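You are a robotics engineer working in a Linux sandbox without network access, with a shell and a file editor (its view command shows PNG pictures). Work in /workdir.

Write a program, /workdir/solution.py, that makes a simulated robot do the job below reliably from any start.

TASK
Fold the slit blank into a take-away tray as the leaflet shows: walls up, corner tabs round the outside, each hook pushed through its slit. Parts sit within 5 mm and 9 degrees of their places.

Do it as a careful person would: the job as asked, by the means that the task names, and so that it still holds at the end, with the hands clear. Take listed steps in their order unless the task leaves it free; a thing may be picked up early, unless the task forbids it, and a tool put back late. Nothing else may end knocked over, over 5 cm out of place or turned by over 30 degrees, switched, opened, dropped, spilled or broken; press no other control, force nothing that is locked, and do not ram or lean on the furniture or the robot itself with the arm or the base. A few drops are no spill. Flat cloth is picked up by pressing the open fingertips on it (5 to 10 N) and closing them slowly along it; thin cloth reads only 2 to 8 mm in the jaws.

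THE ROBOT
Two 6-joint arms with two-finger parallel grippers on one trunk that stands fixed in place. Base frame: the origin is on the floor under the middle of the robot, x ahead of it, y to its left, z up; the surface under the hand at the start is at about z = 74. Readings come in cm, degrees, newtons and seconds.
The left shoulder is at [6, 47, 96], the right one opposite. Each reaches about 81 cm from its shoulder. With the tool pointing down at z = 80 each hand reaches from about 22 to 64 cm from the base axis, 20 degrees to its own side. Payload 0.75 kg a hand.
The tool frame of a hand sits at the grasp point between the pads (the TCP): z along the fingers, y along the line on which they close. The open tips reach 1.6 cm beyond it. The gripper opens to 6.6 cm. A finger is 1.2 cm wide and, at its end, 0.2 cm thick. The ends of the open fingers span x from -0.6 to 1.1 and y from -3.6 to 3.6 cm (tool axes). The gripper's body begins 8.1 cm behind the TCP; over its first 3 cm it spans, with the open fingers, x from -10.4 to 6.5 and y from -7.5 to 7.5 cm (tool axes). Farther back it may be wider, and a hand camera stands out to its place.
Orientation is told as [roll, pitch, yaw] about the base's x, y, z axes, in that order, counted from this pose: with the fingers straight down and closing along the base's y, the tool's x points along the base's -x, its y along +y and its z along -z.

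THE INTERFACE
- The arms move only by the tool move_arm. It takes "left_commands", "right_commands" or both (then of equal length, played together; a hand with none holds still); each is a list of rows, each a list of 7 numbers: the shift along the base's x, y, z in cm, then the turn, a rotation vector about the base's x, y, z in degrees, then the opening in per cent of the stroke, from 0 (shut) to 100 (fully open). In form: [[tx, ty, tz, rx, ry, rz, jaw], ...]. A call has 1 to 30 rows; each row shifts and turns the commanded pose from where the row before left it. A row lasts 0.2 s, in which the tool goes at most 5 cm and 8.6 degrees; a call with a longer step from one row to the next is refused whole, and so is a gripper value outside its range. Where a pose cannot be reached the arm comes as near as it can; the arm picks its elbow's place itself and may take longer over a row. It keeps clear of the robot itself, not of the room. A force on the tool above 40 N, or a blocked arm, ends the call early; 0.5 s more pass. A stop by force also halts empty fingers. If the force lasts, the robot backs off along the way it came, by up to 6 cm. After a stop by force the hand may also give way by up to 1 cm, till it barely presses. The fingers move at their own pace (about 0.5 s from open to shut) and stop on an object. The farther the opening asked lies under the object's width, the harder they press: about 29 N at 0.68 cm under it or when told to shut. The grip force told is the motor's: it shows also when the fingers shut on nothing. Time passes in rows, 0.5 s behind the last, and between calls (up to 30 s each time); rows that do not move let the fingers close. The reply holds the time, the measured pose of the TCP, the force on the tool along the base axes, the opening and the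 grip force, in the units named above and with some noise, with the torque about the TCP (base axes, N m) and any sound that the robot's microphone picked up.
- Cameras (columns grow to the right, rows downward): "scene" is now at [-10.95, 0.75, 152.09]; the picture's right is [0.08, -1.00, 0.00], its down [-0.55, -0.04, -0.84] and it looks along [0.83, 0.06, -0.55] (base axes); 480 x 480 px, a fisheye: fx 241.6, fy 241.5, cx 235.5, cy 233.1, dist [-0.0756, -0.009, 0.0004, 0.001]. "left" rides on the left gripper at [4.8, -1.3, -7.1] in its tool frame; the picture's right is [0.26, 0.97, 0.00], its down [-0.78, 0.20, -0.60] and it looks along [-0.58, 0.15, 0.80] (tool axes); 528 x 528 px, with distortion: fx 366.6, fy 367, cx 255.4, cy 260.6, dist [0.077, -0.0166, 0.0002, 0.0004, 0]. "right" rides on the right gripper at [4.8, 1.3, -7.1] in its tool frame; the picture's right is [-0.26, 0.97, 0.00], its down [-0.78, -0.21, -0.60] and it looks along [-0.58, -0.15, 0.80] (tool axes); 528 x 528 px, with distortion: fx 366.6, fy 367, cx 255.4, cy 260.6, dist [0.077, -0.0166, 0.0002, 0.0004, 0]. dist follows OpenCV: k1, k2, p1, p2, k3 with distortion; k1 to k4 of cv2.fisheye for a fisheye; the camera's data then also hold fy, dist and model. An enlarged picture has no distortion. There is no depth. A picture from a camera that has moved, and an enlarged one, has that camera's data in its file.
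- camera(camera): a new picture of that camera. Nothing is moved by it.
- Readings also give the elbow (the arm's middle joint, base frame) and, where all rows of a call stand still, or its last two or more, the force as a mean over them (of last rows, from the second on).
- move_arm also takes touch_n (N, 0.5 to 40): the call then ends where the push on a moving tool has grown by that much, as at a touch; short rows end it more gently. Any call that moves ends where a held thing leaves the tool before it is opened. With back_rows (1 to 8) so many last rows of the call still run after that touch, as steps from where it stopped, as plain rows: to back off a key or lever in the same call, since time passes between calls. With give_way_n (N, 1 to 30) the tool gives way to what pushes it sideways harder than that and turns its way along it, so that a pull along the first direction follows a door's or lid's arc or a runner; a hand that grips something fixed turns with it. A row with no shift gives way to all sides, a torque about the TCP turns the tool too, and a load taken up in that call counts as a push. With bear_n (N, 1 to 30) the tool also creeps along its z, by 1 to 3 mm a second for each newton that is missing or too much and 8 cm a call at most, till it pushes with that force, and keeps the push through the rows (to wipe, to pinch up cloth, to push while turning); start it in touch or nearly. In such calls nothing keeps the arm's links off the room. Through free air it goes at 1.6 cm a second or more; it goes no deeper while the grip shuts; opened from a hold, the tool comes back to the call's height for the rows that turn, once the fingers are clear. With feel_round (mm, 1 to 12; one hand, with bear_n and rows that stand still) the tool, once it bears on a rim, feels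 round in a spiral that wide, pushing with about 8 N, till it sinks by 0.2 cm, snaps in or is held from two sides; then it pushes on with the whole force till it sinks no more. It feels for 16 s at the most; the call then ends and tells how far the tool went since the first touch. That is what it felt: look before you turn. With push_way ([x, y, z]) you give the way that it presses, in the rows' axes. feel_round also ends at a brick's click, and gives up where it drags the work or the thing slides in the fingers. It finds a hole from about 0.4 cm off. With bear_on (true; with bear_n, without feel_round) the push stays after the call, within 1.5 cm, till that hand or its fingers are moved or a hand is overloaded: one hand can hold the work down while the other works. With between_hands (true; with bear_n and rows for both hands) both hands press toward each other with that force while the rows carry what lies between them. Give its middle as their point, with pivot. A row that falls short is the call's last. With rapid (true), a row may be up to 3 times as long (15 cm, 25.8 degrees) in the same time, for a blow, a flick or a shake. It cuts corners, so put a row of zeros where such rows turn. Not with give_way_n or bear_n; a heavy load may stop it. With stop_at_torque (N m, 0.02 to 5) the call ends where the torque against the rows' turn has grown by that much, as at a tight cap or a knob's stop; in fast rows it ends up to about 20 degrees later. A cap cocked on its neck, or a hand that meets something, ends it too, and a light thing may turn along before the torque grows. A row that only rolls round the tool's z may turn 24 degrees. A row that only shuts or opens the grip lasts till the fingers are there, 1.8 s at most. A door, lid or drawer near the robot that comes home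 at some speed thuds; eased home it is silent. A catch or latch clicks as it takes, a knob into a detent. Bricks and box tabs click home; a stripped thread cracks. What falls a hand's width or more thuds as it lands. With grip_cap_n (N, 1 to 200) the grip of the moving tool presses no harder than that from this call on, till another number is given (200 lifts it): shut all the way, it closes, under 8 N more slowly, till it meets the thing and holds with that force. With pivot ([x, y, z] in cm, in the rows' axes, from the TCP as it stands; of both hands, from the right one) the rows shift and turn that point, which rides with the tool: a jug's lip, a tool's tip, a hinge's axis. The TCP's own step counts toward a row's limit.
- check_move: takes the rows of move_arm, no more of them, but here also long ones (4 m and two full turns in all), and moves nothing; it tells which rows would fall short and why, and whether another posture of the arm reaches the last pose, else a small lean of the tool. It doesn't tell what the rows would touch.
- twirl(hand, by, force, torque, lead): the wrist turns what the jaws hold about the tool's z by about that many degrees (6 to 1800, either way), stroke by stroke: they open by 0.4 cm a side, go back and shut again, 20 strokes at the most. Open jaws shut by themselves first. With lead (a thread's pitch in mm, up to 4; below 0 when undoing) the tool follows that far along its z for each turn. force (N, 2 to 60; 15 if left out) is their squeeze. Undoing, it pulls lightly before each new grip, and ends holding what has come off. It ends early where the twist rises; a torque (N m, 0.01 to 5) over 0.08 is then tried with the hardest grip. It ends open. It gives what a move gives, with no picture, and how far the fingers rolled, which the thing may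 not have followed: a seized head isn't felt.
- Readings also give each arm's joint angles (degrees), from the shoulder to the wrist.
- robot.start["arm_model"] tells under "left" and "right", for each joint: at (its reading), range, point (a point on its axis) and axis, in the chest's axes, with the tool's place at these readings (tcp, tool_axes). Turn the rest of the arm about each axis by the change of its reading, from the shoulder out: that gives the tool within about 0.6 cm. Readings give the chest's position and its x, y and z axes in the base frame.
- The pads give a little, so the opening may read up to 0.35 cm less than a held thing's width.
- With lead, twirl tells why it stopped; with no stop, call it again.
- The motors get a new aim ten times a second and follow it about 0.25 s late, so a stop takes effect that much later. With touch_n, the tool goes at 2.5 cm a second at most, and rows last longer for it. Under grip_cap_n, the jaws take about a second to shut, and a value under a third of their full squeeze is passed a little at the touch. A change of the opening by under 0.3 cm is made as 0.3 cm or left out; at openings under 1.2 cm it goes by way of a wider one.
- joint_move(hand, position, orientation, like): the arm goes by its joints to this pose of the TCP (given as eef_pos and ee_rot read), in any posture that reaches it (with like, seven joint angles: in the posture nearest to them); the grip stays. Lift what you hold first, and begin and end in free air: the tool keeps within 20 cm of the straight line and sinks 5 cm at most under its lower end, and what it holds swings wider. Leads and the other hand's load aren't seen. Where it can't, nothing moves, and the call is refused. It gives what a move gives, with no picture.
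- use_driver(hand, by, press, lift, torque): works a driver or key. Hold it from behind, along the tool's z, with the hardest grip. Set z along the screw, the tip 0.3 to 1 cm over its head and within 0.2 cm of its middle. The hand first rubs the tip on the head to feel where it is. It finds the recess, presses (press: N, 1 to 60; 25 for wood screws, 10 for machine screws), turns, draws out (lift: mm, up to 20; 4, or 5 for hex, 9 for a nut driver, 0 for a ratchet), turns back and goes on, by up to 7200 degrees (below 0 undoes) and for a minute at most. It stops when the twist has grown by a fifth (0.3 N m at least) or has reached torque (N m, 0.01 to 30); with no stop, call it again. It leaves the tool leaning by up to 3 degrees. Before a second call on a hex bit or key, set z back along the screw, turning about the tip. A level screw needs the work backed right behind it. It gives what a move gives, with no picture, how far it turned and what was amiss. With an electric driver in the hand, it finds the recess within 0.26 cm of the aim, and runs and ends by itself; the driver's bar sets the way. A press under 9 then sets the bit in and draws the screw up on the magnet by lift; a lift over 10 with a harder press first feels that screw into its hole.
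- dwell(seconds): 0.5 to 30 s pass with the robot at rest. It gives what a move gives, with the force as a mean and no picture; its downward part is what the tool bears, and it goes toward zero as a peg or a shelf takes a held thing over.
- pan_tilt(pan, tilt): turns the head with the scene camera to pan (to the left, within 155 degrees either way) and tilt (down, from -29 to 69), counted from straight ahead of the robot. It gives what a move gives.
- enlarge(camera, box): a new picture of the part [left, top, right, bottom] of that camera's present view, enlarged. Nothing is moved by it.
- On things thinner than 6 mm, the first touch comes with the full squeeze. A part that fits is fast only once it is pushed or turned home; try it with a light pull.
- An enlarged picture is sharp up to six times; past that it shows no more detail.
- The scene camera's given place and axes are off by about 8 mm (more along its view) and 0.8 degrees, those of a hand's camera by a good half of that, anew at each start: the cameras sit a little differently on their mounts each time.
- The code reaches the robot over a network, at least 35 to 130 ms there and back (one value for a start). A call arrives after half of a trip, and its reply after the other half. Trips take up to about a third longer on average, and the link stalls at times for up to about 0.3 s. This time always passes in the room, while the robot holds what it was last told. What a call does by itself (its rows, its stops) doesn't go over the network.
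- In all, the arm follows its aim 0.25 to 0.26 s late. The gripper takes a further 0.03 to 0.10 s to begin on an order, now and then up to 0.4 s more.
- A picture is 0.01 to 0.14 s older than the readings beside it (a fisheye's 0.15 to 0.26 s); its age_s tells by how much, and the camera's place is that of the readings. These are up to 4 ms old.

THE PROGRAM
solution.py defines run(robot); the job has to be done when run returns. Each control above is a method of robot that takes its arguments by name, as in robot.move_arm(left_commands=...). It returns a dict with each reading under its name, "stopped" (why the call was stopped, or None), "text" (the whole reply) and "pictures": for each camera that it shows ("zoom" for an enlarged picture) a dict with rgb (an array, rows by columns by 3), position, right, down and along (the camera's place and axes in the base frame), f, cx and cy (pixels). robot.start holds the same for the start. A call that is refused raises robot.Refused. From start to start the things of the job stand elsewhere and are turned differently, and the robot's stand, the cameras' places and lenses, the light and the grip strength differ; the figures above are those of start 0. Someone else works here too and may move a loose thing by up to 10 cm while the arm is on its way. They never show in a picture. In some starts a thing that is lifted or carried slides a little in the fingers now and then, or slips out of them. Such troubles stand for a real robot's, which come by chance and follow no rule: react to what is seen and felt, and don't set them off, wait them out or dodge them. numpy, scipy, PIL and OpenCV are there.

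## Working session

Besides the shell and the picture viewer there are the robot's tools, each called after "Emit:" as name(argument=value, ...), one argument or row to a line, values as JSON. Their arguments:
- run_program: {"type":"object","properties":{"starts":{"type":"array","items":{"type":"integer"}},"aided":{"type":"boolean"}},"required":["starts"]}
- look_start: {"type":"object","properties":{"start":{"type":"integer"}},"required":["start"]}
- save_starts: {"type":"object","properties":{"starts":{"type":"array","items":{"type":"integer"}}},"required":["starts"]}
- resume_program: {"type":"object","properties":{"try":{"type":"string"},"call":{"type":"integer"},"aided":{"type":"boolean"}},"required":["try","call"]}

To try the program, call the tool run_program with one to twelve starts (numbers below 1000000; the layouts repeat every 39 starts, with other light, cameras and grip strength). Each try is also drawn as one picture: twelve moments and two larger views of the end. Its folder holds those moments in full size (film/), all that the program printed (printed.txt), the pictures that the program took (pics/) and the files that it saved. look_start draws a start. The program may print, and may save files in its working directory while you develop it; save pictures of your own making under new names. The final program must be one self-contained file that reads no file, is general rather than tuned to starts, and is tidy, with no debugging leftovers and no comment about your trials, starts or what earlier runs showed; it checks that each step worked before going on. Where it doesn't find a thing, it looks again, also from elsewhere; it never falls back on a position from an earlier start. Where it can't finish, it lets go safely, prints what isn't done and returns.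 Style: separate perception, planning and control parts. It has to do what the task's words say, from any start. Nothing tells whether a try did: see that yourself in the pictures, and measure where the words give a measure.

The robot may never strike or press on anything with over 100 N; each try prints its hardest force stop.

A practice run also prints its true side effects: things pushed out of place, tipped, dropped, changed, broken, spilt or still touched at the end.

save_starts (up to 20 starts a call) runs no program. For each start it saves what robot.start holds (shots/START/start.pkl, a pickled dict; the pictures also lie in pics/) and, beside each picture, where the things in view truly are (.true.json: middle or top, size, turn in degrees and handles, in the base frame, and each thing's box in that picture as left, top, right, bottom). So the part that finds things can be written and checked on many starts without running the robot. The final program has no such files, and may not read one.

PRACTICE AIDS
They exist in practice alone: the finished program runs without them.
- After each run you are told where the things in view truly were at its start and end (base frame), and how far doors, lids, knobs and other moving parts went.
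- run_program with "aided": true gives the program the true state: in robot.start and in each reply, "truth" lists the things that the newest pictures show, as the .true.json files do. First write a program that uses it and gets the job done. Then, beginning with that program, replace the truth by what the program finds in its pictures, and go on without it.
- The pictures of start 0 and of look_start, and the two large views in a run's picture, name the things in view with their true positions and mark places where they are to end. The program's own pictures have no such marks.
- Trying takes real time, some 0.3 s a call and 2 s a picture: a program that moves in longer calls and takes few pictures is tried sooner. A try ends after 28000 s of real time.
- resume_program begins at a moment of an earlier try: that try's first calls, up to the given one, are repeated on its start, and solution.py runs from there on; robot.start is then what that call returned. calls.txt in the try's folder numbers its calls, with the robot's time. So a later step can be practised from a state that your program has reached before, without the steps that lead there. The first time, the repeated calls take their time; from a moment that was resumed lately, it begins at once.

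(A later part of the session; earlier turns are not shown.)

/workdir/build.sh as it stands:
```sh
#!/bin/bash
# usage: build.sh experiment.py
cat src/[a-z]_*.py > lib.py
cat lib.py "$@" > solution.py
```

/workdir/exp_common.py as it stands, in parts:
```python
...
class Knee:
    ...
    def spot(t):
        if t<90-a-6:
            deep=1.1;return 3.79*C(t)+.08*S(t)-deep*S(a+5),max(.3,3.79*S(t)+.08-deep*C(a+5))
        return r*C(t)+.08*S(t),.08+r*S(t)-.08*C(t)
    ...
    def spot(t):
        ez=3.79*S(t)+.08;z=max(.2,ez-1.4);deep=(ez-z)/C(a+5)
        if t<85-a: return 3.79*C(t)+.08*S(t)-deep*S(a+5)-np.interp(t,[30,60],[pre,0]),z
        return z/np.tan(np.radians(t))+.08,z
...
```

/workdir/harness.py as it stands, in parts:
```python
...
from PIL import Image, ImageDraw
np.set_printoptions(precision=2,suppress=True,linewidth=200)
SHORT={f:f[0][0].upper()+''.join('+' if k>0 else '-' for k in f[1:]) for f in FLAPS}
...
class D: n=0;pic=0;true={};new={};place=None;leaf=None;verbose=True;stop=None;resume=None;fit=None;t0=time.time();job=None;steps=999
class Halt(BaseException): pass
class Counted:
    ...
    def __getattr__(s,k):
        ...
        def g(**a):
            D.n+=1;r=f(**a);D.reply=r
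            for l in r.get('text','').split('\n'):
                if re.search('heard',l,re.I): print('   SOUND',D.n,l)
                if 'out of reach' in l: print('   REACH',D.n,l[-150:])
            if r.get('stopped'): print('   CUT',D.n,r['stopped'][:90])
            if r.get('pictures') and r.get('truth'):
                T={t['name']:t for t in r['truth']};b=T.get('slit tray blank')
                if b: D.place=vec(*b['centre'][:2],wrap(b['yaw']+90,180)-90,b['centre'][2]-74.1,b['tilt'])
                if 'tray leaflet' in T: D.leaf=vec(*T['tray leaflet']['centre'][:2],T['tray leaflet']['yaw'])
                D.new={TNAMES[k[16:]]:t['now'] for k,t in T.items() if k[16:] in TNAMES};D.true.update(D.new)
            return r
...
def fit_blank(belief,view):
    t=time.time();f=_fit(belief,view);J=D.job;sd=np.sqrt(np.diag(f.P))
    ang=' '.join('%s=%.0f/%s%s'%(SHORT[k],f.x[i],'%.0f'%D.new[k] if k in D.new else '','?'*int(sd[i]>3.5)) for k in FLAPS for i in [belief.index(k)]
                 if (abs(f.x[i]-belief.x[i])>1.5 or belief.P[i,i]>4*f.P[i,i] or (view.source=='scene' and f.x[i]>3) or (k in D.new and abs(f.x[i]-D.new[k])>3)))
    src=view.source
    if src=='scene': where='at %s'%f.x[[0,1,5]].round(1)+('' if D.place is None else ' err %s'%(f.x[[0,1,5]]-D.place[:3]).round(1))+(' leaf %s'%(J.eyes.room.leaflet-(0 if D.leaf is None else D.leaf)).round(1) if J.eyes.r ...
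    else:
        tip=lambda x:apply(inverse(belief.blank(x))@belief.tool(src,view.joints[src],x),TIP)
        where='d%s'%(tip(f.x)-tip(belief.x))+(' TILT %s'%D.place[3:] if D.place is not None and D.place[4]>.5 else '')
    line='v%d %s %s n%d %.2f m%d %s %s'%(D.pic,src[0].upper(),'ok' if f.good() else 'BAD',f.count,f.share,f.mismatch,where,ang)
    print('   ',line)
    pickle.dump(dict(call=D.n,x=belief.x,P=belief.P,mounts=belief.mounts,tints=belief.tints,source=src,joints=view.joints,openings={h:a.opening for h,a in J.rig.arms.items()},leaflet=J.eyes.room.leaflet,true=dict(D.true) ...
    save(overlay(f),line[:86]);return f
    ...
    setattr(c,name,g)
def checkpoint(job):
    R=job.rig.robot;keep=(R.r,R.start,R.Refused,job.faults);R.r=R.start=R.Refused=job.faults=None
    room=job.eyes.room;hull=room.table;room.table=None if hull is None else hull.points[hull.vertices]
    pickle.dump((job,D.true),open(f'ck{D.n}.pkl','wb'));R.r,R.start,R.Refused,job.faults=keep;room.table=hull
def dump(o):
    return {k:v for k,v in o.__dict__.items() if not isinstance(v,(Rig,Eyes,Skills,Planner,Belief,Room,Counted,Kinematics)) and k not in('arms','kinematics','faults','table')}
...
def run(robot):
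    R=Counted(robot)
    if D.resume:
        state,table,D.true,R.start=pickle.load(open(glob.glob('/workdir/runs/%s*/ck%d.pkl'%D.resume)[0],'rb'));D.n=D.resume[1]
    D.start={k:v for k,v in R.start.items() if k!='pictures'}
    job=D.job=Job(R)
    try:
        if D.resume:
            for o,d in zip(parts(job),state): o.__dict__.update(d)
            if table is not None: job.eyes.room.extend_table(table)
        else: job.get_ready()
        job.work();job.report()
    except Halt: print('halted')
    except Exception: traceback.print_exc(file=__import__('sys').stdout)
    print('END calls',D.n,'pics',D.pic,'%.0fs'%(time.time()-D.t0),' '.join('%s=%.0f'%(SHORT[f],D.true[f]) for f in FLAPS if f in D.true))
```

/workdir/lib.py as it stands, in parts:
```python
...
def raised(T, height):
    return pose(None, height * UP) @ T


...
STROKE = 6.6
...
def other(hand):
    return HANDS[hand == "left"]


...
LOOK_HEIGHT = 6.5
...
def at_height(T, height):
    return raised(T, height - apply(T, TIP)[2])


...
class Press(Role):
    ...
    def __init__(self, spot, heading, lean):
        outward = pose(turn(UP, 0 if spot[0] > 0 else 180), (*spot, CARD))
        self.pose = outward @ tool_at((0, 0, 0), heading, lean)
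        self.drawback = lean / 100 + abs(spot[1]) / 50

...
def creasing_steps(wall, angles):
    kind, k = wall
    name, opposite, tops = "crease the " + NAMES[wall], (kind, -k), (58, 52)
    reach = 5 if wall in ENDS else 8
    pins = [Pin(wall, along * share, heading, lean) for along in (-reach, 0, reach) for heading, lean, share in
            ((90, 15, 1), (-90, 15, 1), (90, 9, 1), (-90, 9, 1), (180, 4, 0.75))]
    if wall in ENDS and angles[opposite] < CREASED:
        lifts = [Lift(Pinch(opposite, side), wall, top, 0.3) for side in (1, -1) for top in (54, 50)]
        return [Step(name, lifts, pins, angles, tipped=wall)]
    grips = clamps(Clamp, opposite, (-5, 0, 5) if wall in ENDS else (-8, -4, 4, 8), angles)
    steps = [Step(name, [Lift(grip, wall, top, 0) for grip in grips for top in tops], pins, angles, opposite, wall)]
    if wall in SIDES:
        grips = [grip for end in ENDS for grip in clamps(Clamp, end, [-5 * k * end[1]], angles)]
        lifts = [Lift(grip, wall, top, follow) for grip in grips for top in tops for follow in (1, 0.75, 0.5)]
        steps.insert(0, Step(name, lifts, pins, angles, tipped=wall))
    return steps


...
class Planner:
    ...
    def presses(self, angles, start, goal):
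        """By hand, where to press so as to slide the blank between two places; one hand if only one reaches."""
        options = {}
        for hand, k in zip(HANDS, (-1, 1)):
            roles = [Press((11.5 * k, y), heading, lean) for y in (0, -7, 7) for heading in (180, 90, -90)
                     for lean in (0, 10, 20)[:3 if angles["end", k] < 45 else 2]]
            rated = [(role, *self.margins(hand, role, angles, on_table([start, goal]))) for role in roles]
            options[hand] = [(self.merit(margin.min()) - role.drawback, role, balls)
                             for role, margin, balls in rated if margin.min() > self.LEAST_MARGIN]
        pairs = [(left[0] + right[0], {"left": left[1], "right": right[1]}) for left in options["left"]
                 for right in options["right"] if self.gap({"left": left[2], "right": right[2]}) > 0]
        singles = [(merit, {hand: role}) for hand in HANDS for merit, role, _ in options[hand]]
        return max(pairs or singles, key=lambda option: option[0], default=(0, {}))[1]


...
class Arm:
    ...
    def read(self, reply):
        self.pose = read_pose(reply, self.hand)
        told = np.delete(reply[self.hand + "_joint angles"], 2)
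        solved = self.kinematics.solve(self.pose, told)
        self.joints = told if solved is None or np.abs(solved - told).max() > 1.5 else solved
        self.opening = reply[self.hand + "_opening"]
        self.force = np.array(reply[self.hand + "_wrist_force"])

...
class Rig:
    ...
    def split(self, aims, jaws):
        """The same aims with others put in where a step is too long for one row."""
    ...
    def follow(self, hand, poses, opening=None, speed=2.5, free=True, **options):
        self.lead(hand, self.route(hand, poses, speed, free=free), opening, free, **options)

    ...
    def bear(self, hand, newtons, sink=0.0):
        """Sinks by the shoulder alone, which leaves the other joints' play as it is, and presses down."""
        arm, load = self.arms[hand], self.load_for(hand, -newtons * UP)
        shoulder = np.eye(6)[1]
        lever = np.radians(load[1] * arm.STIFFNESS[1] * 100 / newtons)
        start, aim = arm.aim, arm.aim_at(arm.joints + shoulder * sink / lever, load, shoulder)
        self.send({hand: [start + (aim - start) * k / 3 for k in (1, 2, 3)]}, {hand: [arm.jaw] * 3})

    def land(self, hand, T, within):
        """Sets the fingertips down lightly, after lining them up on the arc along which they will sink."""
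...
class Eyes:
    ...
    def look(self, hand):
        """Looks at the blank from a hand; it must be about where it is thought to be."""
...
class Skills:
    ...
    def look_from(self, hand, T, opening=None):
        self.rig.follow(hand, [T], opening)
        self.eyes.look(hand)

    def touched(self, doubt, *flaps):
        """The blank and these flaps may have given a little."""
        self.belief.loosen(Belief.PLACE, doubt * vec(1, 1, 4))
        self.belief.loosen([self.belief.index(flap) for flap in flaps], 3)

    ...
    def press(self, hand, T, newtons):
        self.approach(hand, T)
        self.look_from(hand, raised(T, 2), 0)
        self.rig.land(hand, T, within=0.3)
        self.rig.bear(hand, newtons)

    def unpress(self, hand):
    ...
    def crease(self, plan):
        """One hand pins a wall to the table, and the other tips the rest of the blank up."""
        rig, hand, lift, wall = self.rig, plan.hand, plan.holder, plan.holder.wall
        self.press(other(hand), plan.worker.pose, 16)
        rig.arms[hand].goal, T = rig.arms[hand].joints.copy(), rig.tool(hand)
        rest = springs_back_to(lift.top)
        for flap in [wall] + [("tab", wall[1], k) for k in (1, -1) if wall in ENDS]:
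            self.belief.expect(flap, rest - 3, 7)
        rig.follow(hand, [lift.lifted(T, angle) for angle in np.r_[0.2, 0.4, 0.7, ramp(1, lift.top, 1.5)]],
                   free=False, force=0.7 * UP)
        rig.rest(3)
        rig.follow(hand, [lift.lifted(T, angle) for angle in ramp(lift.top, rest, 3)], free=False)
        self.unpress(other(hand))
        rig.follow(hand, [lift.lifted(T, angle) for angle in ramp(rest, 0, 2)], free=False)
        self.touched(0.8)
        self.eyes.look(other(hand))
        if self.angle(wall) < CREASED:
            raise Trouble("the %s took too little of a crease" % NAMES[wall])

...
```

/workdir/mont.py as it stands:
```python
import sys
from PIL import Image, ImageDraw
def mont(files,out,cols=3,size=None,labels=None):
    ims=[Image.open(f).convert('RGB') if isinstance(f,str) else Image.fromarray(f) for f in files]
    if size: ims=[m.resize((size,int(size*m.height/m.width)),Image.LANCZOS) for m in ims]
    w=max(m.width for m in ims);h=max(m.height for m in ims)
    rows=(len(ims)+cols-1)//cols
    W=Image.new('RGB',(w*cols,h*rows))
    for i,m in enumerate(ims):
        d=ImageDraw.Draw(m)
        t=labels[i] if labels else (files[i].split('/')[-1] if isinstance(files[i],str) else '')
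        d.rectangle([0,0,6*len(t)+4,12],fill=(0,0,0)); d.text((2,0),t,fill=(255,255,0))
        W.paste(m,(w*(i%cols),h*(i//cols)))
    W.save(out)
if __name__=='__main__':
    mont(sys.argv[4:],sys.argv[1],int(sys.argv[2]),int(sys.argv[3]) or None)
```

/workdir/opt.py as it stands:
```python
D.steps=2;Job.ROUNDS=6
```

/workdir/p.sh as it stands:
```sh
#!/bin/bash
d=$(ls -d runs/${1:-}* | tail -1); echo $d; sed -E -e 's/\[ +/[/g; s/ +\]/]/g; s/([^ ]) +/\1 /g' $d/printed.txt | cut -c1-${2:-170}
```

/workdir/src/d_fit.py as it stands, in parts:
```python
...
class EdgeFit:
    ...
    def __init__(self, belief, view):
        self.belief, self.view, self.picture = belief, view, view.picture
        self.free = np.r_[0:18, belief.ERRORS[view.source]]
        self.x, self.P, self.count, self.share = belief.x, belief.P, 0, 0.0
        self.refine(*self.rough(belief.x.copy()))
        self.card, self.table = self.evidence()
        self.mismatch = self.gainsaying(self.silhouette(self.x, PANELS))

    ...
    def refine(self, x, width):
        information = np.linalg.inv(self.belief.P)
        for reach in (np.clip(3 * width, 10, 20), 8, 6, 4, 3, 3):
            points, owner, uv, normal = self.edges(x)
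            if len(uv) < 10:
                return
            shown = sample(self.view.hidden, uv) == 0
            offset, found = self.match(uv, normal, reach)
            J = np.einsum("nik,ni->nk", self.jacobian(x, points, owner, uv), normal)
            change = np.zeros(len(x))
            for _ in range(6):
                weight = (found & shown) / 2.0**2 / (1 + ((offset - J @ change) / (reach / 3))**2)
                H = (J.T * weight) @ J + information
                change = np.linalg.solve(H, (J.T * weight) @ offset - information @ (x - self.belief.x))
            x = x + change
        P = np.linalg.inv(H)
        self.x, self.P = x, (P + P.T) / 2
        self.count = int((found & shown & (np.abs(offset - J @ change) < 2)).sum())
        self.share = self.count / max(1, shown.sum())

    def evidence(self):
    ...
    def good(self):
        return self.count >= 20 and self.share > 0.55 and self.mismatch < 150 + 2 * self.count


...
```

Emit:
run_program(
  starts=[2],
  aided=true,
)

```text
start 2: the program ran to its end; ended at 233 s after 179 calls; force stops 0; side effects: none; picture: runs/059_start2/film.png
truly, at the start (base frame, cm): slit tray blank middle [35.3, 4.4, 74.1], turned -80.0 degrees; slit tray blank right end wall middle [38.3, -12.2, 74.1], turned to 0.0 degrees (shut 90.0, open 0.0); slit tray blank front right corner tab middle [25.5, -14.4, 74.1], turned to 0.0 degrees (shut 90.0, open 0.0); slit tray blank left end wall middle [32.4, 21.1, 74.1], turned to 0.0 degrees (shut 90.0, open 0.0); slit tray blank front side wall middle [22.8, 2.2, 74.1], turned to 0.0 degrees (shut 90.0, open 0.0); slit tray blank back left corner tab middle [45.1, 23.3, 74.1], turned to 0.0 degrees (shut 90.0, open 0.0); slit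 tray blank back right corner tab middle [51.0, -9.9, 74.1], turned to 0.0 degrees (shut 90.0, open 0.0); slit tray blank back left hook middle [44.7, 25.4, 74.1], turned to 0.0 degrees (shut 90.0, open 0.0); slit tray blank back right hook middle [51.4, -12.0, 74.1], turned to 0.0 degrees (shut 90.0, open 0.0); slit tray blank back side wall middle [47.9, 6.7, 74.1], turned to 0.0 degrees (shut 90.0, open 0.0); tray leaflet middle [72.1, -5.3, 87.3], turned -78.0 degrees
truly, at the end (base frame, cm): slit tray blank middle [34.5, 4.2, 74.1], turned -79.0 degrees; slit tray blank left end wall middle [31.3, 20.7, 74.9], turned to 23.9 degrees (shut 90.0, open 0.0); slit tray blank back left hook middle [43.7, 24.7, 76.2], turned to -0.0 degrees (shut 90.0, open 0.0); slit tray blank back left corner tab middle [44.1, 22.9, 75.0], turned to 34.1 degrees (shut 90.0, open 0.0); slit tray blank front right hook middle [25.3, -16.9, 74.1], turned to -0.0 degrees (shut 90.0, open 0.0); slit tray blank front right corner tab middle [24.9, -14.7, 74.1], turned to -0.0 degrees (shut 90.0, open 0.0); slit tray blank right end wall middle [37.6, -12.4, 74.1], turned to 0.0 degrees (shut 90.0, open 0.0); slit tray blank back right hook middle [50.7, -12.0, 74.1], turned to -0.0 degrees (shut 90.0, open 0.0); slit tray blank back right corner tab middle [50.3, -9.9, 74.1], turned to 0.0 degrees (shut 90.0, open 0.0); slit tray blank back side wall middle [47.0, 6.6, 74.1], turned to 0.9 degrees (shut 90.0, open 0.0); slit tray blank front side wall middle [21.9, 1.8, 74.1], turned to 0.4 degrees (shut 90.0, open 0.0)
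truly, parts that move: slit tray blank right end wall turns from 90 (shut) to 0 (open) degrees: 0 at the start, 0 to 1.3 on the way, 0 at the end; slit tray blank front right corner tab turns from 90 (shut) to 0 (open) degrees: 0 at the start, 0 to 0 on the way, -0 at the end; slit tray blank left end wall turns from 90 (shut) to 0 (open) degrees: 0 at the start, 0 to 46.7 on the way, 23.9 at the end; slit tray blank front side wall turns from 90 (shut) to 0 (open) degrees: 0 at the start, 0 to 0.4 on the way, 0.4 at the end; slit tray blank back left corner tab turns from 90 (shut) to 0 (open) degrees: 0 at the start, 0 to 63.8 on the way, 34.1 at the end; slit tray blank back right corner tab turns from 90 (shut) to 0 (open) degrees: 0 at the start, 0 to 0 on the way, 0 at the end; slit tray blank back left hook turns from 90 (shut) to 0 (open) degrees: 0 at the start, 0 to 0 on the way, -0 at the end; slit tray blank back right hook turns from 90 (shut) to 0 (open) degrees: 0 at the start, 0 to 0 on the way, -0 at the end
0.42 -0.3 ] 
    v4 R BAD n0 0.00 m0 d[0. 0. 0.] 
Trying again: the right hand does not see the blank where it was
    v5 S ok n588 0.99 m1 at [ 35.3   4.9 -79.7] err [0.2 0.5 0.3] leaf [0.9 1.  0. ] 
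== [35] slide ['left', 'right'] [ 39.   6. -90.]
    v6 L ok n49 0.98 m0 d[ 0.02 -0.13  0.04] 
    v7 L ok n40 0.98 m2 d[-0.06  0.17 -0.03] 
    v8 R ok n36 0.77 m12 d[0. 0. 0.] 
    v9 R BAD n0 0.00 m3 d[0. 0. 0.] 
Trying again: the right hand does not see the blank where it was
    v10 S ok n606 0.99 m2 at [ 36.    4.8 -80.5] err [ 0.2  0.3 -0.5] leaf [0.9 0.8 0.1] 
== [63] slide ['left', 'right'] [ 39.   6. -90.]
    v11 L ok n48 0.96 m1 d[ 0.01 -0.07  0.04] 
    v12 L ok n42 1.00 m0 d[-0.05  0.11 -0.06] 
    v13 R ok n37 0.79 m7 d[ 0.  0. -0.] 
    v14 R BAD n0 0.00 m1 d[0. 0. 0.] 
Trying again: the right hand does not see the blank where it was
    v15 S ok n589 0.99 m0 at [ 35.5   4.7 -80.2] err [ 0.2  0.3 -0.2] leaf [0.7 0.8 0.1] 
== [91] slide ['left', 'right'] [ 39.   8. -90.]
    v16 L ok n45 0.94 m1 d[ 0.01 -0.08  0.05] 
    v17 L ok n39 0.97 m1 d[-0.03  0.11 -0.04] 
    v18 R ok n37 0.79 m6 d[ 0. -0.  0.] 
    v19 R BAD n0 0.00 m0 d[0. 0. 0.] 
Trying again: the right hand does not see the blank where it was
    v20 S ok n580 0.99 m2 at [ 34.8   4.6 -79. ] err [0.2 0.3 0. ] leaf [ 0.7  0.8 -0.4] 
== [119] crease the left end wall m-0.5 right Pinch0.00^50/0.3 Pin0.00 (234s)
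    v21 R ok n442 0.90 m62 d[-0.29  0.55 -0.13] 
    v22 R ok n186 0.93 m92 d[-0.07  0.03  0.05] 
    v23 R ok n101 0.89 m12 d[-0.01 -0.02  0.04] 
    landed [ 0.02 -0.05 -0.23] w3.20
    pinched w2.81
    v24 L ok n159 0.99 m1 d[ 0.01  0.05 -0.21] 
    v25 L ok n23 1.00 m0 d[0.01 0.01 0.03] 
    v26 L ok n45 1.00 m2 d[ 0.   -0.05  0.03] E-=25/24? T-+=23/34?
    v27 S ok n568 0.97 m2 at [ 34.7   4.5 -79.4] err [ 0.2  0.3 -0.4] leaf [0.7 0.8 0. ] E-=24/24 T-+=32/34 T--=23/?
== [165] slide ['left', 'right'] [ 38.   8. -90.]
    v28 L ok n152 0.89 m3 d[0.02 0.02 0.05] 
    v29 L BAD n15 0.94 m0 d[-0.01 -0.01 -0.  ] 
Trying again: the left hand does not see the blank where it was
Not done: the right end wall is not upright; the left end wall is not upright; the back side wall is not upright; the front side wall is not upright; the back right hook is not in its slit; the front right hook is not in its slit; the back left hook is not in its slit; the front left hook is not in its slit
END calls 179 pics 30 395s E+=0 E-=24 S+=1 S-=0 T++=0 T+-=-0 T-+=34 T--=0 H++=-0 H+-=-0 H-+=-0 H--=-0
```

```bash
cd /workdir; python3 mont.py m0.png 4 400 runs/059*/v0{05,06,08,09,21,22,23,24,25,26,27,29}.jpg
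```

```text
(no output)
```

View /workdir/m0.png

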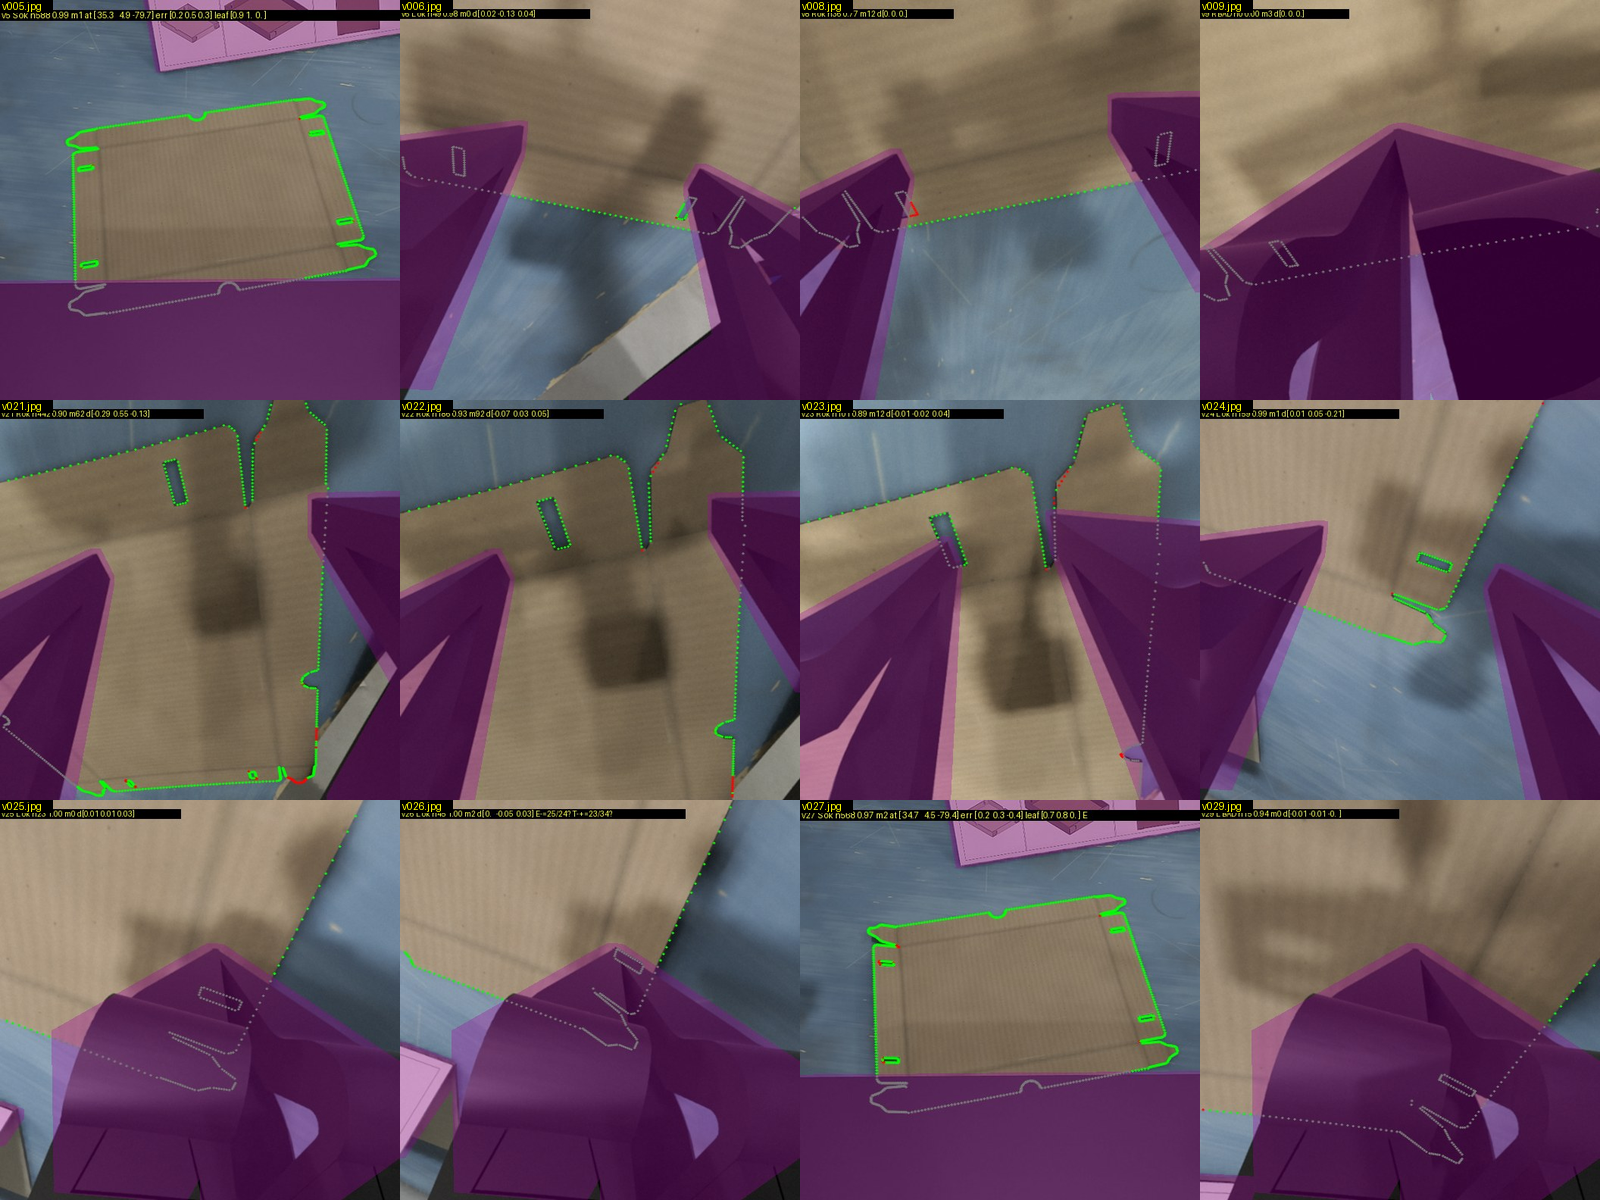

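```bash
cd /workdir && cat > ed.py <<'E'
def ed(f,*pairs):
    s=open(f).read()
    for a,b in zip(pairs[::2],pairs[1::2]):
        assert s.count(a)==1,(s.count(a),a)
        s=s.replace(a,b)
    open(f,'w').write(s)
A,B,C,F,R,P,G,H=['src/'+n+'.py' for n in 'a_geom b_blank c_cam d_fit e_room f_plan g_ctrl h_skills'.split()]
E
python3 - <<'E'
from ed import *
ed(F,"self.x, self.P, self.count, self.share = belief.x, belief.P, 0, 0.0","self.x, self.P, self.count, self.shown = belief.x, belief.P, 0, 0",
"        self.share = self.count / max(1, shown.sum())\n","        self.shown = int(shown.sum())\n",
"return self.count >= 20 and self.share > 0.55 and self.mismatch < 150 + 2 * self.count","return self.count > 0.6 * self.shown - 12 and self.mismatch < 150 + 2 * self.count")
ed(H,"""        self.look_from(hand, raised(T, 2), 0)
        self.rig.land(hand, T, within=0.3)
        self.rig.bear(hand, newtons)
""","""        self.rig.follow(hand, [raised(T, 5), raised(T, 2)], 0, speed=1)
        self.rig.land(hand, T, within=0.3)
        self.rig.bear(hand, 4)
        self.rig.bear(hand, newtons)
""","""        self.touched(0.8)
        self.eyes.look(other(hand))
""","""        self.touched(0.8)
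        self.look_from(other(hand), at_height(plan.worker.pose, LOOK_HEIGHT), STROKE)
""")
ed(P,"self.drawback = lean / 100 + abs(spot[1]) / 50","self.drawback = lean / 100 + abs(spot[1]) / 50 + 0.3 * (heading == 180)",
"for heading in (180, 90, -90)","for heading in (0, 90, -90, 180)","for top in (54, 50)]","for top in (58, 52)]")
ed('harness.py',"'v%d %s %s n%d %.2f m%d %s %s'","'v%d %s%s %d/%d m%d %s %s'","'ok' if f.good() else 'BAD',f.count,f.share","'' if f.good() else ' BAD',f.count,f.shown",
"D.n+=1;r=f(**a);D.reply=r","D.n+=1;t=time.time();r=f(**a);D.reply=r;TIME[k+str(a.get('camera',''))[:1]]+=time.time()-t",
"class Halt(","TIME=Counter()\nclass Halt(","    print('END calls'","    print({k:int(v) for k,v in TIME.items()},'cpu %.0f'%time.process_time())\n    print('END calls'",
"def checkpoint(job):\n    R=job.rig.robot;keep=(R.r,R.start,R.Refused,job.faults);R.r=R.start=R.Refused=job.faults=None\n    room=job.eyes.room;hull=room.table;room.table=None if hull is None else hull.points[hull.vertices]\n    pickle.dump((job,D.true),open(f'ck{D.n}.pkl','wb'));R.r,R.start,R.Refused,job.faults=keep;room.table=hull\n","")
s=open('harness.py').read()
s=s.replace("np.set_printoptions(precision=2","import builtins\n_log=None\ndef print(*a,**k):\n    global _log\n    _log=_log or open('log.txt','w');builtins.print(*a,file=_log,flush=True)\n    if str(a[0]).startswith(('END','Not done','The tray')): builtins.print(' '.join(map(str,a))[:170])\nnp.set_printoptions(precision=2")
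s=s.replace("traceback.print_exc(file=__import__('sys').stdout)","print(traceback.format_exc());print('END crashed')")
open('harness.py','w').write(s)
E
sed -i 's/printed.txt/log.txt/' p.sh; echo "D.steps=7;Job.ROUNDS=12" > opt.py; ./build.sh harness.py opt.py
```

```text
(no output)
```

Emit:
run_program(
  starts=[2,18],
  aided=true,
)

```text
start 2: the program ran to its end; ended at 620 s after 397 calls; force stops 0; side effects: none; picture: runs/060_start2/film.png
truly, at the start (base frame, cm): slit tray blank middle [35.3, 4.4, 74.1], turned -80.0 degrees; slit tray blank right end wall middle [38.3, -12.2, 74.1], turned to 0.0 degrees (shut 90.0, open 0.0); slit tray blank front right corner tab middle [25.5, -14.4, 74.1], turned to 0.0 degrees (shut 90.0, open 0.0); slit tray blank left end wall middle [32.4, 21.1, 74.1], turned to 0.0 degrees (shut 90.0, open 0.0); slit tray blank front side wall middle [22.8, 2.2, 74.1], turned to 0.0 degrees (shut 90.0, open 0.0); slit tray blank back left corner tab middle [45.1, 23.3, 74.1], turned to 0.0 degrees (shut 90.0, open 0.0); slit tray blank back right corner tab middle [51.0, -9.9, 74.1], turned to 0.0 degrees (shut 90.0, open 0.0); slit tray blank back left hook middle [44.7, 25.4, 74.1], turned to 0.0 degrees (shut 90.0, open 0.0); slit tray blank back right hook middle [51.4, -12.0, 74.1], turned to 0.0 degrees (shut 90.0, open 0.0); slit tray blank back side wall middle [47.9, 6.7, 74.1], turned to 0.0 degrees (shut 90.0, open 0.0); tray leaflet middle [72.1, -5.3, 87.3], turned -78.0 degrees
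truly, at the end (base frame, cm): slit tray blank middle [40.1, -2.4, 74.1], turned -59.0 degrees; slit tray blank front right hook middle [40.3, -23.8, 76.8], turned to -0.0 degrees (shut 90.0, open 0.0); slit tray blank front right corner tab middle [38.6, -22.6, 76.2], turned to 29.6 degrees (shut 90.0, open 0.0); slit tray blank back left hook middle [39.7, 18.2, 77.4], turned to 0.0 degrees (shut 90.0, open 0.0); slit tray blank back left corner tab middle [41.5, 17.5, 76.4], turned to 46.4 degrees (shut 90.0, open 0.0); slit tray blank left end wall middle [32.4, 10.6, 76.0], turned to 89.8 degrees (shut 90.0, open 0.0); slit tray blank right end wall middle [47.8, -15.3, 76.0], turned to 89.9 degrees (shut 90.0, open 0.0); slit tray blank front side wall middle [29.7, -8.5, 75.6], turned to 51.3 degrees (shut 90.0, open 0.0); slit tray blank front left hook middle [21.5, 8.1, 76.9], turned to -0.0 degrees (shut 90.0, open 0.0); slit tray blank front left corner tab middle [21.7, 6.0, 76.2], turned to 30.9 degrees (shut 90.0, open 0.0); slit tray blank back right hook middle [58.9, -12.8, 76.8], turned to -0.0 degrees (shut 90.0, open 0.0); slit tray blank back side wall middle [50.5, 3.8, 75.6], turned to 50.2 degrees (shut 90.0, open 0.0); slit tray blank back right corner tab middle [58.6, -10.7, 76.1], turned to 29.0 degrees (shut 90.0, open 0.0)
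truly, parts that move: slit tray blank right end wall turns from 90 (shut) to 0 (open) degrees: 0 at the start, 0 to 172 on the way, 89.9 at the end; slit tray blank front right corner tab turns from 90 (shut) to 0 (open) degrees: 0 at the start, 0 to 57.4 on the way, 29.6 at the end; slit tray blank left end wall turns from 90 (shut) to 0 (open) degrees: 0 at the start, 0 to 170.2 on the way, 89.8 at the end; slit tray blank front side wall turns from 90 (shut) to 0 (open) degrees: 0 at the start, 0 to 88.7 on the way, 51.3 at the end; slit tray blank back left corner tab turns from 90 (shut) to 0 (open) degrees: 0 at the start, 0 to 85.4 on the way, 46.4 at the end; slit tray blank back right corner tab turns from 90 (shut) to 0 (open) degrees: 0 at the start, 0 to 56.4 on the way, 29 at the end; slit tray blank back left hook turns from 90 (shut) to 0 (open) degrees: 0 at the start, 0 to 0 on the way, 0 at the end; slit tray blank back right hook turns from 90 (shut) to 0 (open) degrees: 0 at the start, 0 to 0 on the way, -0 at the end
END calls 397 pics 46 1047s E+=90 E-=90 S+=50 S-=51 T++=29 T+-=30 T-+=46 T--=31 H++=-0 H+-=-0 H-+=0 H--=-0

start 18: the program ran to its end; ended at 355 s after 238 calls; force stops 0; side effects: none; picture: runs/060_start18/film.png
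truly, at the start (base frame, cm): slit tray blank middle [37.3, 1.6, 74.1], turned -82.0 degrees; slit tray blank left end wall middle [34.9, 18.4, 74.1], turned to 0.0 degrees (shut 90.0, open 0.0); slit tray blank back left hook middle [47.4, 22.2, 74.1], turned to 0.0 degrees (shut 90.0, open 0.0); slit tray blank back left corner tab middle [47.7, 20.1, 74.1], turned to 0.0 degrees (shut 90.0, open 0.0); slit tray blank right end wall middle [39.6, -15.2, 74.1], turned to 0.0 degrees (shut 90.0, open 0.0); slit tray blank front right corner tab middle [26.8, -16.9, 74.1], turned to 0.0 degrees (shut 90.0, open 0.0); slit tray blank front right hook middle [27.2, -19.0, 74.1], turned to 0.0 degrees (shut 90.0, open 0.0); slit tray blank back side wall middle [49.9, 3.4, 74.1], turned to 0.0 degrees (shut 90.0, open 0.0); slit tray blank front side wall middle [24.6, -0.2, 74.1], turned to 0.0 degrees (shut 90.0, open 0.0); slit tray blank back right corner tab middle [52.4, -13.3, 74.1], turned to 0.0 degrees (shut 90.0, open 0.0); slit tray blank back right hook middle [52.7, -15.4, 74.1], turned to 0.0 degrees (shut 90.0, open 0.0); tray leaflet middle [66.2, -5.2, 87.3], turned -84.0 degrees
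truly, at the end (base frame, cm): slit tray blank middle [36.4, 0.4, 74.1], turned -89.0 degrees; slit tray blank front right hook middle [23.9, -17.7, 76.8], turned to 0.0 degrees (shut 90.0, open 0.0); slit tray blank front left hook middle [23.3, 18.7, 76.0], turned to -0.0 degrees (shut 90.0, open 0.0); slit tray blank left end wall middle [36.2, 16.7, 75.6], turned to 49.1 degrees (shut 90.0, open 0.0); slit tray blank front right corner tab middle [23.8, -16.2, 75.2], turned to 44.9 degrees (shut 90.0, open 0.0); slit tray blank front left corner tab middle [23.3, 16.8, 74.9], turned to 29.4 degrees (shut 90.0, open 0.0); slit tray blank right end wall middle [36.7, -14.5, 76.0], turned to 93.1 degrees (shut 90.0, open 0.0); slit tray blank back left hook middle [49.0, 19.1, 75.9], turned to -0.0 degrees (shut 90.0, open 0.0); slit tray blank back right hook middle [49.6, -17.9, 76.0], turned to 0.0 degrees (shut 90.0, open 0.0); slit tray blank back left corner tab middle [49.1, 17.2, 74.9], turned to 29.4 degrees (shut 90.0, open 0.0); slit tray blank back right corner tab middle [49.6, -16.0, 74.9], turned to 31.2 degrees (shut 90.0, open 0.0); slit tray blank front side wall middle [23.7, 0.2, 74.1], turned to 0.9 degrees (shut 90.0, open 0.0); slit tray blank back side wall middle [49.2, 0.6, 74.1], turned to 0.5 degrees (shut 90.0, open 0.0)
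truly, parts that move: slit tray blank left end wall turns from 90 (shut) to 0 (open) degrees: 0 at the start, 0 to 88.5 on the way, 49.1 at the end; slit tray blank back left hook turns from 90 (shut) to 0 (open) degrees: 0 at the start, 0 to 0 on the way, -0 at the end; slit tray blank back left corner tab turns from 90 (shut) to 0 (open) degrees: 0 at the start, 0 to 56.9 on the way, 29.4 at the end; slit tray blank right end wall turns from 90 (shut) to 0 (open) degrees: 0 at the start, 0 to 164.8 on the way, 93.1 at the end; slit tray blank front right corner tab turns from 90 (shut) to 0 (open) degrees: 0 at the start, 0 to 82.3 on the way, 44.9 at the end; slit tray blank front right hook turns from 90 (shut) to 0 (open) degrees: 0 at the start, 0 to 0 on the way, 0 at the end; slit tray blank back side wall turns from 90 (shut) to 0 (open) degrees: 0 at the start, 0 to 0.5 on the way, 0.5 at the end; slit tray blank front side wall turns from 90 (shut) to 0 (open) degrees: 0 at the start, 0 to 1 on the way, 0.9 at the end
END calls 238 pics 31 599s E+=93 E-=49 S+=0 S-=1 T++=31 T+-=45 T-+=29 T--=29 H++=0 H+-=0 H-+=-0 H--=-0
```

```bash
cd /workdir; ./p.sh 060
```

```text
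runs/060_start2
    v0 S 591/596 m1 at [35.5 5.5 -79.8] err [0.2 1.1 0.2] leaf [0.4 1.5 0.6] 
== [6] slide ['left', 'right'] [39. 8. -90.]
    v1 L 232/243 m0 d[-0.74 0.23 0.08] 
    v2 R 170/173 m11 d[-0.33 -0.09 -0.13] 
    v3 S 752/760 m0 at [39.1 7.9 -89.4] err [0.2 0.3 -0.4] leaf [0.7 0.8 -0.6] 
== [42] crease the right end wall m2.3 left Pinch0.00^58/0.3 Pin0.00 (104s)
    v4 L 452/477 m20 d[0.14 -0.05 -0.33] 
    v5 L 192/198 m25 d[0.02 0.03 -0.08] 
    v6 L 97/103 m26 d[0.04 -0.03 -0.02] 
    landed [-0.01 0.02 -0.19] w3.20
    pinched w2.81
    v7 R 162/164 m7 d[-0.13 -0.02 -0.16] 
   CUT 81 stopped in row 17 (left hand): the held thing left the tool; the commanded pose is now the
Trying again: stopped in row 17 (left hand): the held thing left the tool; the commanded pose is now the measured one
    v8 S 724/757 m0 at [39.1 7.8 -88.9] err [0.2 0.3 0.1] leaf [0.7 0.8 -0.6] E+=27/28 T++=29/30 T+-=30/30
== [88] slide ['left', 'right'] [39. -8. -90.]
    v9 L 234/238 m10 d[-0.38 0.25 0.18] 
    v10 R 167/172 m71 d[0.08 0.21 0.37] T+-=30/30
    v11 S 733/761 m0 at [38.6 -7.9 -89.2] err [0.1 0.3 -0.2] leaf [0.9 0.8 -0.6] E+=27/28 T++=29/30 T+-=30/30
== [123] crease the left end wall m3.9 right Clamp(E+,-5,90,0)^58/0 Pin0.00 (293s)
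    v12 R 146/153 m3 d[0.01 -0.45 -0.24] 
    shut w0.32 [15.27 -4.72 1.25]
    v13 R 4/4 m16 d[-0.18 0.02 0.01] 
    v14 L 162/163 m2 d[0.19 -0.7 -0.12] 
    v15 L 152/158 m7 d[0.01 0.13 -0.01] E+=84/89 E-=30/29 T-+=46/47 T--=28/31?
    v16 S 679/719 m3 at [39.2 -7.4 -89.4] err [0.2 0.2 -0.4] leaf [0.7 0.5 -0.6] E+=50/49 E-=30/29 T++=29/29 T+-=30/30 T-+=46/47 T--=31/31
== [161] stand up the right end wall m4.5 left Clamp(E-,0,90,0) Overfold0.00 (419s)
    v17 L 150/164 m6 d[-0.08 0.06 0.17] 
    shut w0.25 [-15.13 0.29 1.58]
    v18 L 14/15 m83 d[-0.03 -0.13 -0.02] 
    v19 R 129/138 m5 d[-0.08 0.65 0.16] 
    v20 R 137/156 m0 d[0.01 -0.06 0.05] E+=97/98
    v21 S 589/688 m2 at [39.2 -8. -89.8] err [0.1 0.3 0.2] leaf [0.7 0.5 -1.2] E+=98/97 E-=49/48 T++=29/29 T+-=30/30 T-+=46/47 T--=31/31
== [193] stand up the left end wall m3.8 right Clamp(E+,0,90,0) Overfold0.00 (505s)
    v22 R 128/135 m4 d[0.06 -0.02 0.04] 
    shut w0.11 [15.22 0.13 1.16]
    v23 R 8/8 m0 d[-0.18 -0.03 0.] 
    v24 L 128/139 m5 d[-0.03 -0.02 0.05] 
    v25 L 127/144 m15 d[-0.11 -0.06 0.02] E-=96/96
    v26 S 615/656 m0 at [39.3 -8.4 -89.8] err [0.2 0.1 0.2] leaf [0.7 0.5 -0.6] E+=92/90 E-=96/96 T++=29/29 T+-=30/30 T-+=47/47 T--=31/31
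== [224] slide ['left', 'right'] [42. -8. -84.]
    v27 L 132/138 m3 d[0.18 -0.35 0.02] E-=98/96
    v28 R 141/155 m2 d[0.23 0.11 -0.12] E+=85/90
    v29 S 617/640 m1 at [42. -7.8 -85.3] err [0.2 0.2 -0.3] leaf [0.7 0.5 -0.6] E+=89/90 E-=97/96 T++=29/29 T+-=30/30 T-+=46/47 T--=31/31
== [259] crease the front side wall m2.0 left Clamp(E-,-5,90,0)^58/1 Pin0.00 (668s)
    v30 L 116/118 m7 d[-0.07 0.04 0.18] 
    shut w0.11 [-15.15 4.86 1.13]
    v31 L 14/14 m81 d[0.27 0.14 -0.01] 
    v32 R 228/229 m0 d[-0.01 0.18 -0.36] 
    v33 R 222/229 m0 d[0.21 0. 0.01] E-=93/90 S-=29/31
    v34 S 646/666 m0 at [42. -7.5 -85.5] err [0.2 0.2 -0.5] leaf [0.7 0.5 -1.2] E+=89/90 E-=91/90 S-=28/31 T++=29/29 T+-=30/30 T-+=47/47 T--=31/31
== [297] slide ['left', 'right'] [40. -2. -60.]
    v35 L 96/112 m2 d[-0.05 -0.28 -0.12] 
    v36 R 142/159 m13 d[-0.01 -0.06 0.1] 
    v37 S 566/581 m0 at [40.3 -2.1 -61.8] err [0.2 0.1 0.2] leaf [0.7 0.5 -1.2] E+=90/90 E-=91/90 S-=28/31 T++=29/29 T+-=30/30 T-+=47/47 T--=31/31
== [332] crease the back side wall m1.4 right Clamp(S-,8,-90,0)^58/0 Pin0.00 (853s)
    v38 R 148/149 m0 d[0.28 0. 0.07] 
    shut w0.13 [7.93 -10.87 1.42]
    v39 R 6/6 m49 d[-0.05 -0.24 -0.] 
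    v40 L 152/153 m0 d[-0.18 0.26 -0.16] 
    v41 L 163/164 m5 d[0.03 -0.15 0.02] S+=31/32
    v42 S 590/611 m0 at [40.9 -1.7 -60.7] err [0.2 0.1 0.3] leaf [0.9 0.8 0.6] E+=90/90 E-=91/90 S+=32/32 S-=49/52 T++=29/29 T+-=30/30 T-+=47/46 T--=31/31
== [372] raise the back side wall m2.4 left Brace(S+,9,90,0) - (998s)
    v43 L 170/192 m0 d[0.3 0.2 0.02] 
    shut w0.29 [-8.92 11.08 1.32]
    v44 L 8/8 m90 d[0. -0.15 -0.01] TILT [0.1 1.] 
    v45 S 579/596 m0 at [40.3 -2.3 -59.4] err [0.2 0.1 -0.4] leaf [0.9 0.8 0.6] E+=90/90 E-=90/90 S+=51/50 S-=49/51 T++=29/29 T+-=30/30 T-+=46/46 T--=31/31
== [394] bend the front right hook m1.2 left Brace(S-,-4,-90,0) Twist-1 (1047s)
halted
{'dwell': 117, 'cameral': 14, 'camerar': 11, 'move_arm': 859, 'pan_tilt': 1, 'cameras': 9, 'enlarges': 11} cpu 24
END calls 397 pics 46 1047s E+=90 E-=90 S+=50 S-=51 T++=29 T+-=30 T-+=46 T--=31 H++=-0 H+-=-0 H-+=0 H--=-0
```

```bash
cd /workdir && ./p.sh 060_start18 150
```

```text
runs/060_start18
    v0 S 683/691 m1 at [37.4 2.3 -81.9] err [0.1 0.7 0.1] leaf [1. 0.7 -0.6] 
== [6] slide ['left', 'right'] [38. -8. -84.]
    v1 L 276/288 m0 d[-1.23 0.8 -0.17] 
    v2 R 136/138 m39 d[-0.35 -0.07 0.6] 
    v3 S 708/716 m0 at [38.3 -7.6 -82.4] err [0.1 0.4 0.6] leaf [1. 0.7 -0.6] 
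== [42] crease the left end wall m2.7 right Pinch0.00^58/0.3 Pin0.00 (114s)
    v4 R 338/356 m29 d[0.23 -0.13 -0.69] 
    v5 R 192/201 m22 d[-0.05 0.01 0.06] 
    v6 R 98/110 m12 d[-0.03 -0.02 0.03] 
    landed [0.01 0.05 -0.23] w3.21
    pinched w2.82
    v7 L 163/164 m6 d[0.18 -0.04 -0.23] 
    v8 L 145/155 m4 d[0.01 -0.23 -0.01] E-=29/28 T-+=29/30
    v9 S 660/723 m3 at [38.4 -7.5 -83.] err [0.1 0.5 -0.] leaf [1. 1. -0.6] E-=29/28 T-+=29/30 T--=29/30
== [84] slide ['left', 'right'] [36. 4. -90.]
    v10 L 277/287 m0 d[-0.2 0.01 0.25] 
    v11 R 171/172 m53 d[0.12 -0.14 0.24] 
    v12 S 575/633 m3 at [36.2 3.9 -90.4] err [0.1 0.4 0.6] leaf [0.8 1. 0.] E-=28/28 T-+=29/30 T--=30/30
== [118] crease the right end wall m2.3 left Clamp(E-,5,-90,0)^58/0 Pin0.00 (313s)
    v13 L 133/153 m108 d[0.06 -0.12 -0.12] 
    shut w0.39 [-15.02 -4.74 1.65]
Trying again: the left hand's jaws do not shut
    v14 S 568/610 m1 at [36.4 2. -89.4] err [0.1 0.5 0.6] leaf [0.8 1. -0.6] E-=37/37 T-+=29/30 T--=29/30
== [136] crease the right end wall m0.9 left Clamp(E-,5,-90,0)^58/0 Pin0.00 (344s)
    v15 L 106/124 m148 d[0.01 -0.05 0.05] 
    shut w0.30 [-15.12 -4.92 1.16]
    v16 L 10/10 m6 d[-0. 0.06 0.] TILT [0.2 1.] E-=85/81
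    v17 R 164/166 m406 d[-0.17 -0.07 -0.17] TILT [0.2 1.] E-=85/81
    v18 R BAD 153/163 m503 d[-0.01 0.27 0.05] E+=30/30 E-=85/88 T++=28/31? T+-=44/45
Trying again: the right hand does not see the blank where it was
    v19 S 539/605 m2 at [36.3 1.5 -89.5] err [0.2 0.6 0.5] leaf [1. 1. -0.6] E+=28/30 E-=50/49 T++=30/31 T+-=44/45 T-+=29/29 T--=29/30
== [174] stand up the right end wall m3.3 left Clamp(E-,0,90,0) Overfold0.00 (459s)
    v20 L 116/130 m3 d[0.08 0.24 0.19] 
    shut w0.30 [-15.1 0.06 1.41]
    v21 L 9/16 m83 d[0.16 -0.93 -0.23] TILT [0.5 2.] E-=84/80
    v22 R 151/156 m3 d[-0.23 0.33 0.03] TILT [0.4 2.] 
    v23 R 135/149 m0 d[-0.01 -0.31 0.1] TILT [0.4 1.] E+=93/93
    v24 S 488/578 m4 at [36.5 0.9 -88.9] err [0.1 0.5 0.1] leaf [1. 1. -0.6] E+=93/93 E-=49/49 T++=30/31 T+-=44/45 T-+=29/29 T--=30/29
== [207] stand up the left end wall m3.2 right Clamp(E+,0,90,0) Overfold0.00 (556s)
    v25 R BAD 131/137 m904 d[0.16 -0.12 0.15] 
Trying again: the right hand does not see the blank where it was
    v26 S 507/578 m3 at [36.6 0.9 -88.9] err [0.2 0.5 0.1] leaf [0.8 1. -0.6] E+=94/93 E-=49/49 T++=30/31 T+-=45/45 T-+=29/29 T--=30/29
== [217] stand up the left end wall m3.0 right Clamp(E+,0,90,0) Overfold0.00 (575s)
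    v27 R BAD 131/136 m838 d[0.14 -0.07 0.15] 
Trying again: the right hand does not see the blank where it was
    v28 S 504/577 m4 at [36.6 1. -88.9] err [0.2 0.6 0.1] leaf [1. 1. -0.6] E+=94/93 E-=49/49 T++=31/31 T+-=45/45 T-+=29/29 T--=30/29
== [226] stand up the left end wall m3.2 right Clamp(E+,0,90,0) Overfold0.00 (587s)
    v29 R BAD 130/135 m883 d[0.15 -0.08 0.14] 
Trying again: the right hand does not see the blank where it was
    v30 S 508/578 m2 at [36.6 1. -88.9] err [0.2 0.6 0.1] leaf [0.8 1. -0.6] E+=94/93 E-=49/49 T++=31/31 T+-=45/45 T-+=29/29 T--=30/29
== [235] stand up the left end wall m2.9 right Clamp(E+,0,90,0) Overfold0.00 (599s)
halted
{'dwell': 69, 'cameral': 6, 'camerar': 9, 'move_arm': 480, 'pan_tilt': 0, 'cameras': 7, 'enlarges': 10} cpu 15
END calls 238 pics 31 599s E+=93 E-=49 S+=0 S-=1 T++=31 T+-=45 T-+=29 T--=29 H++=0 H+-=0 H-+=-0 H--=-0
```

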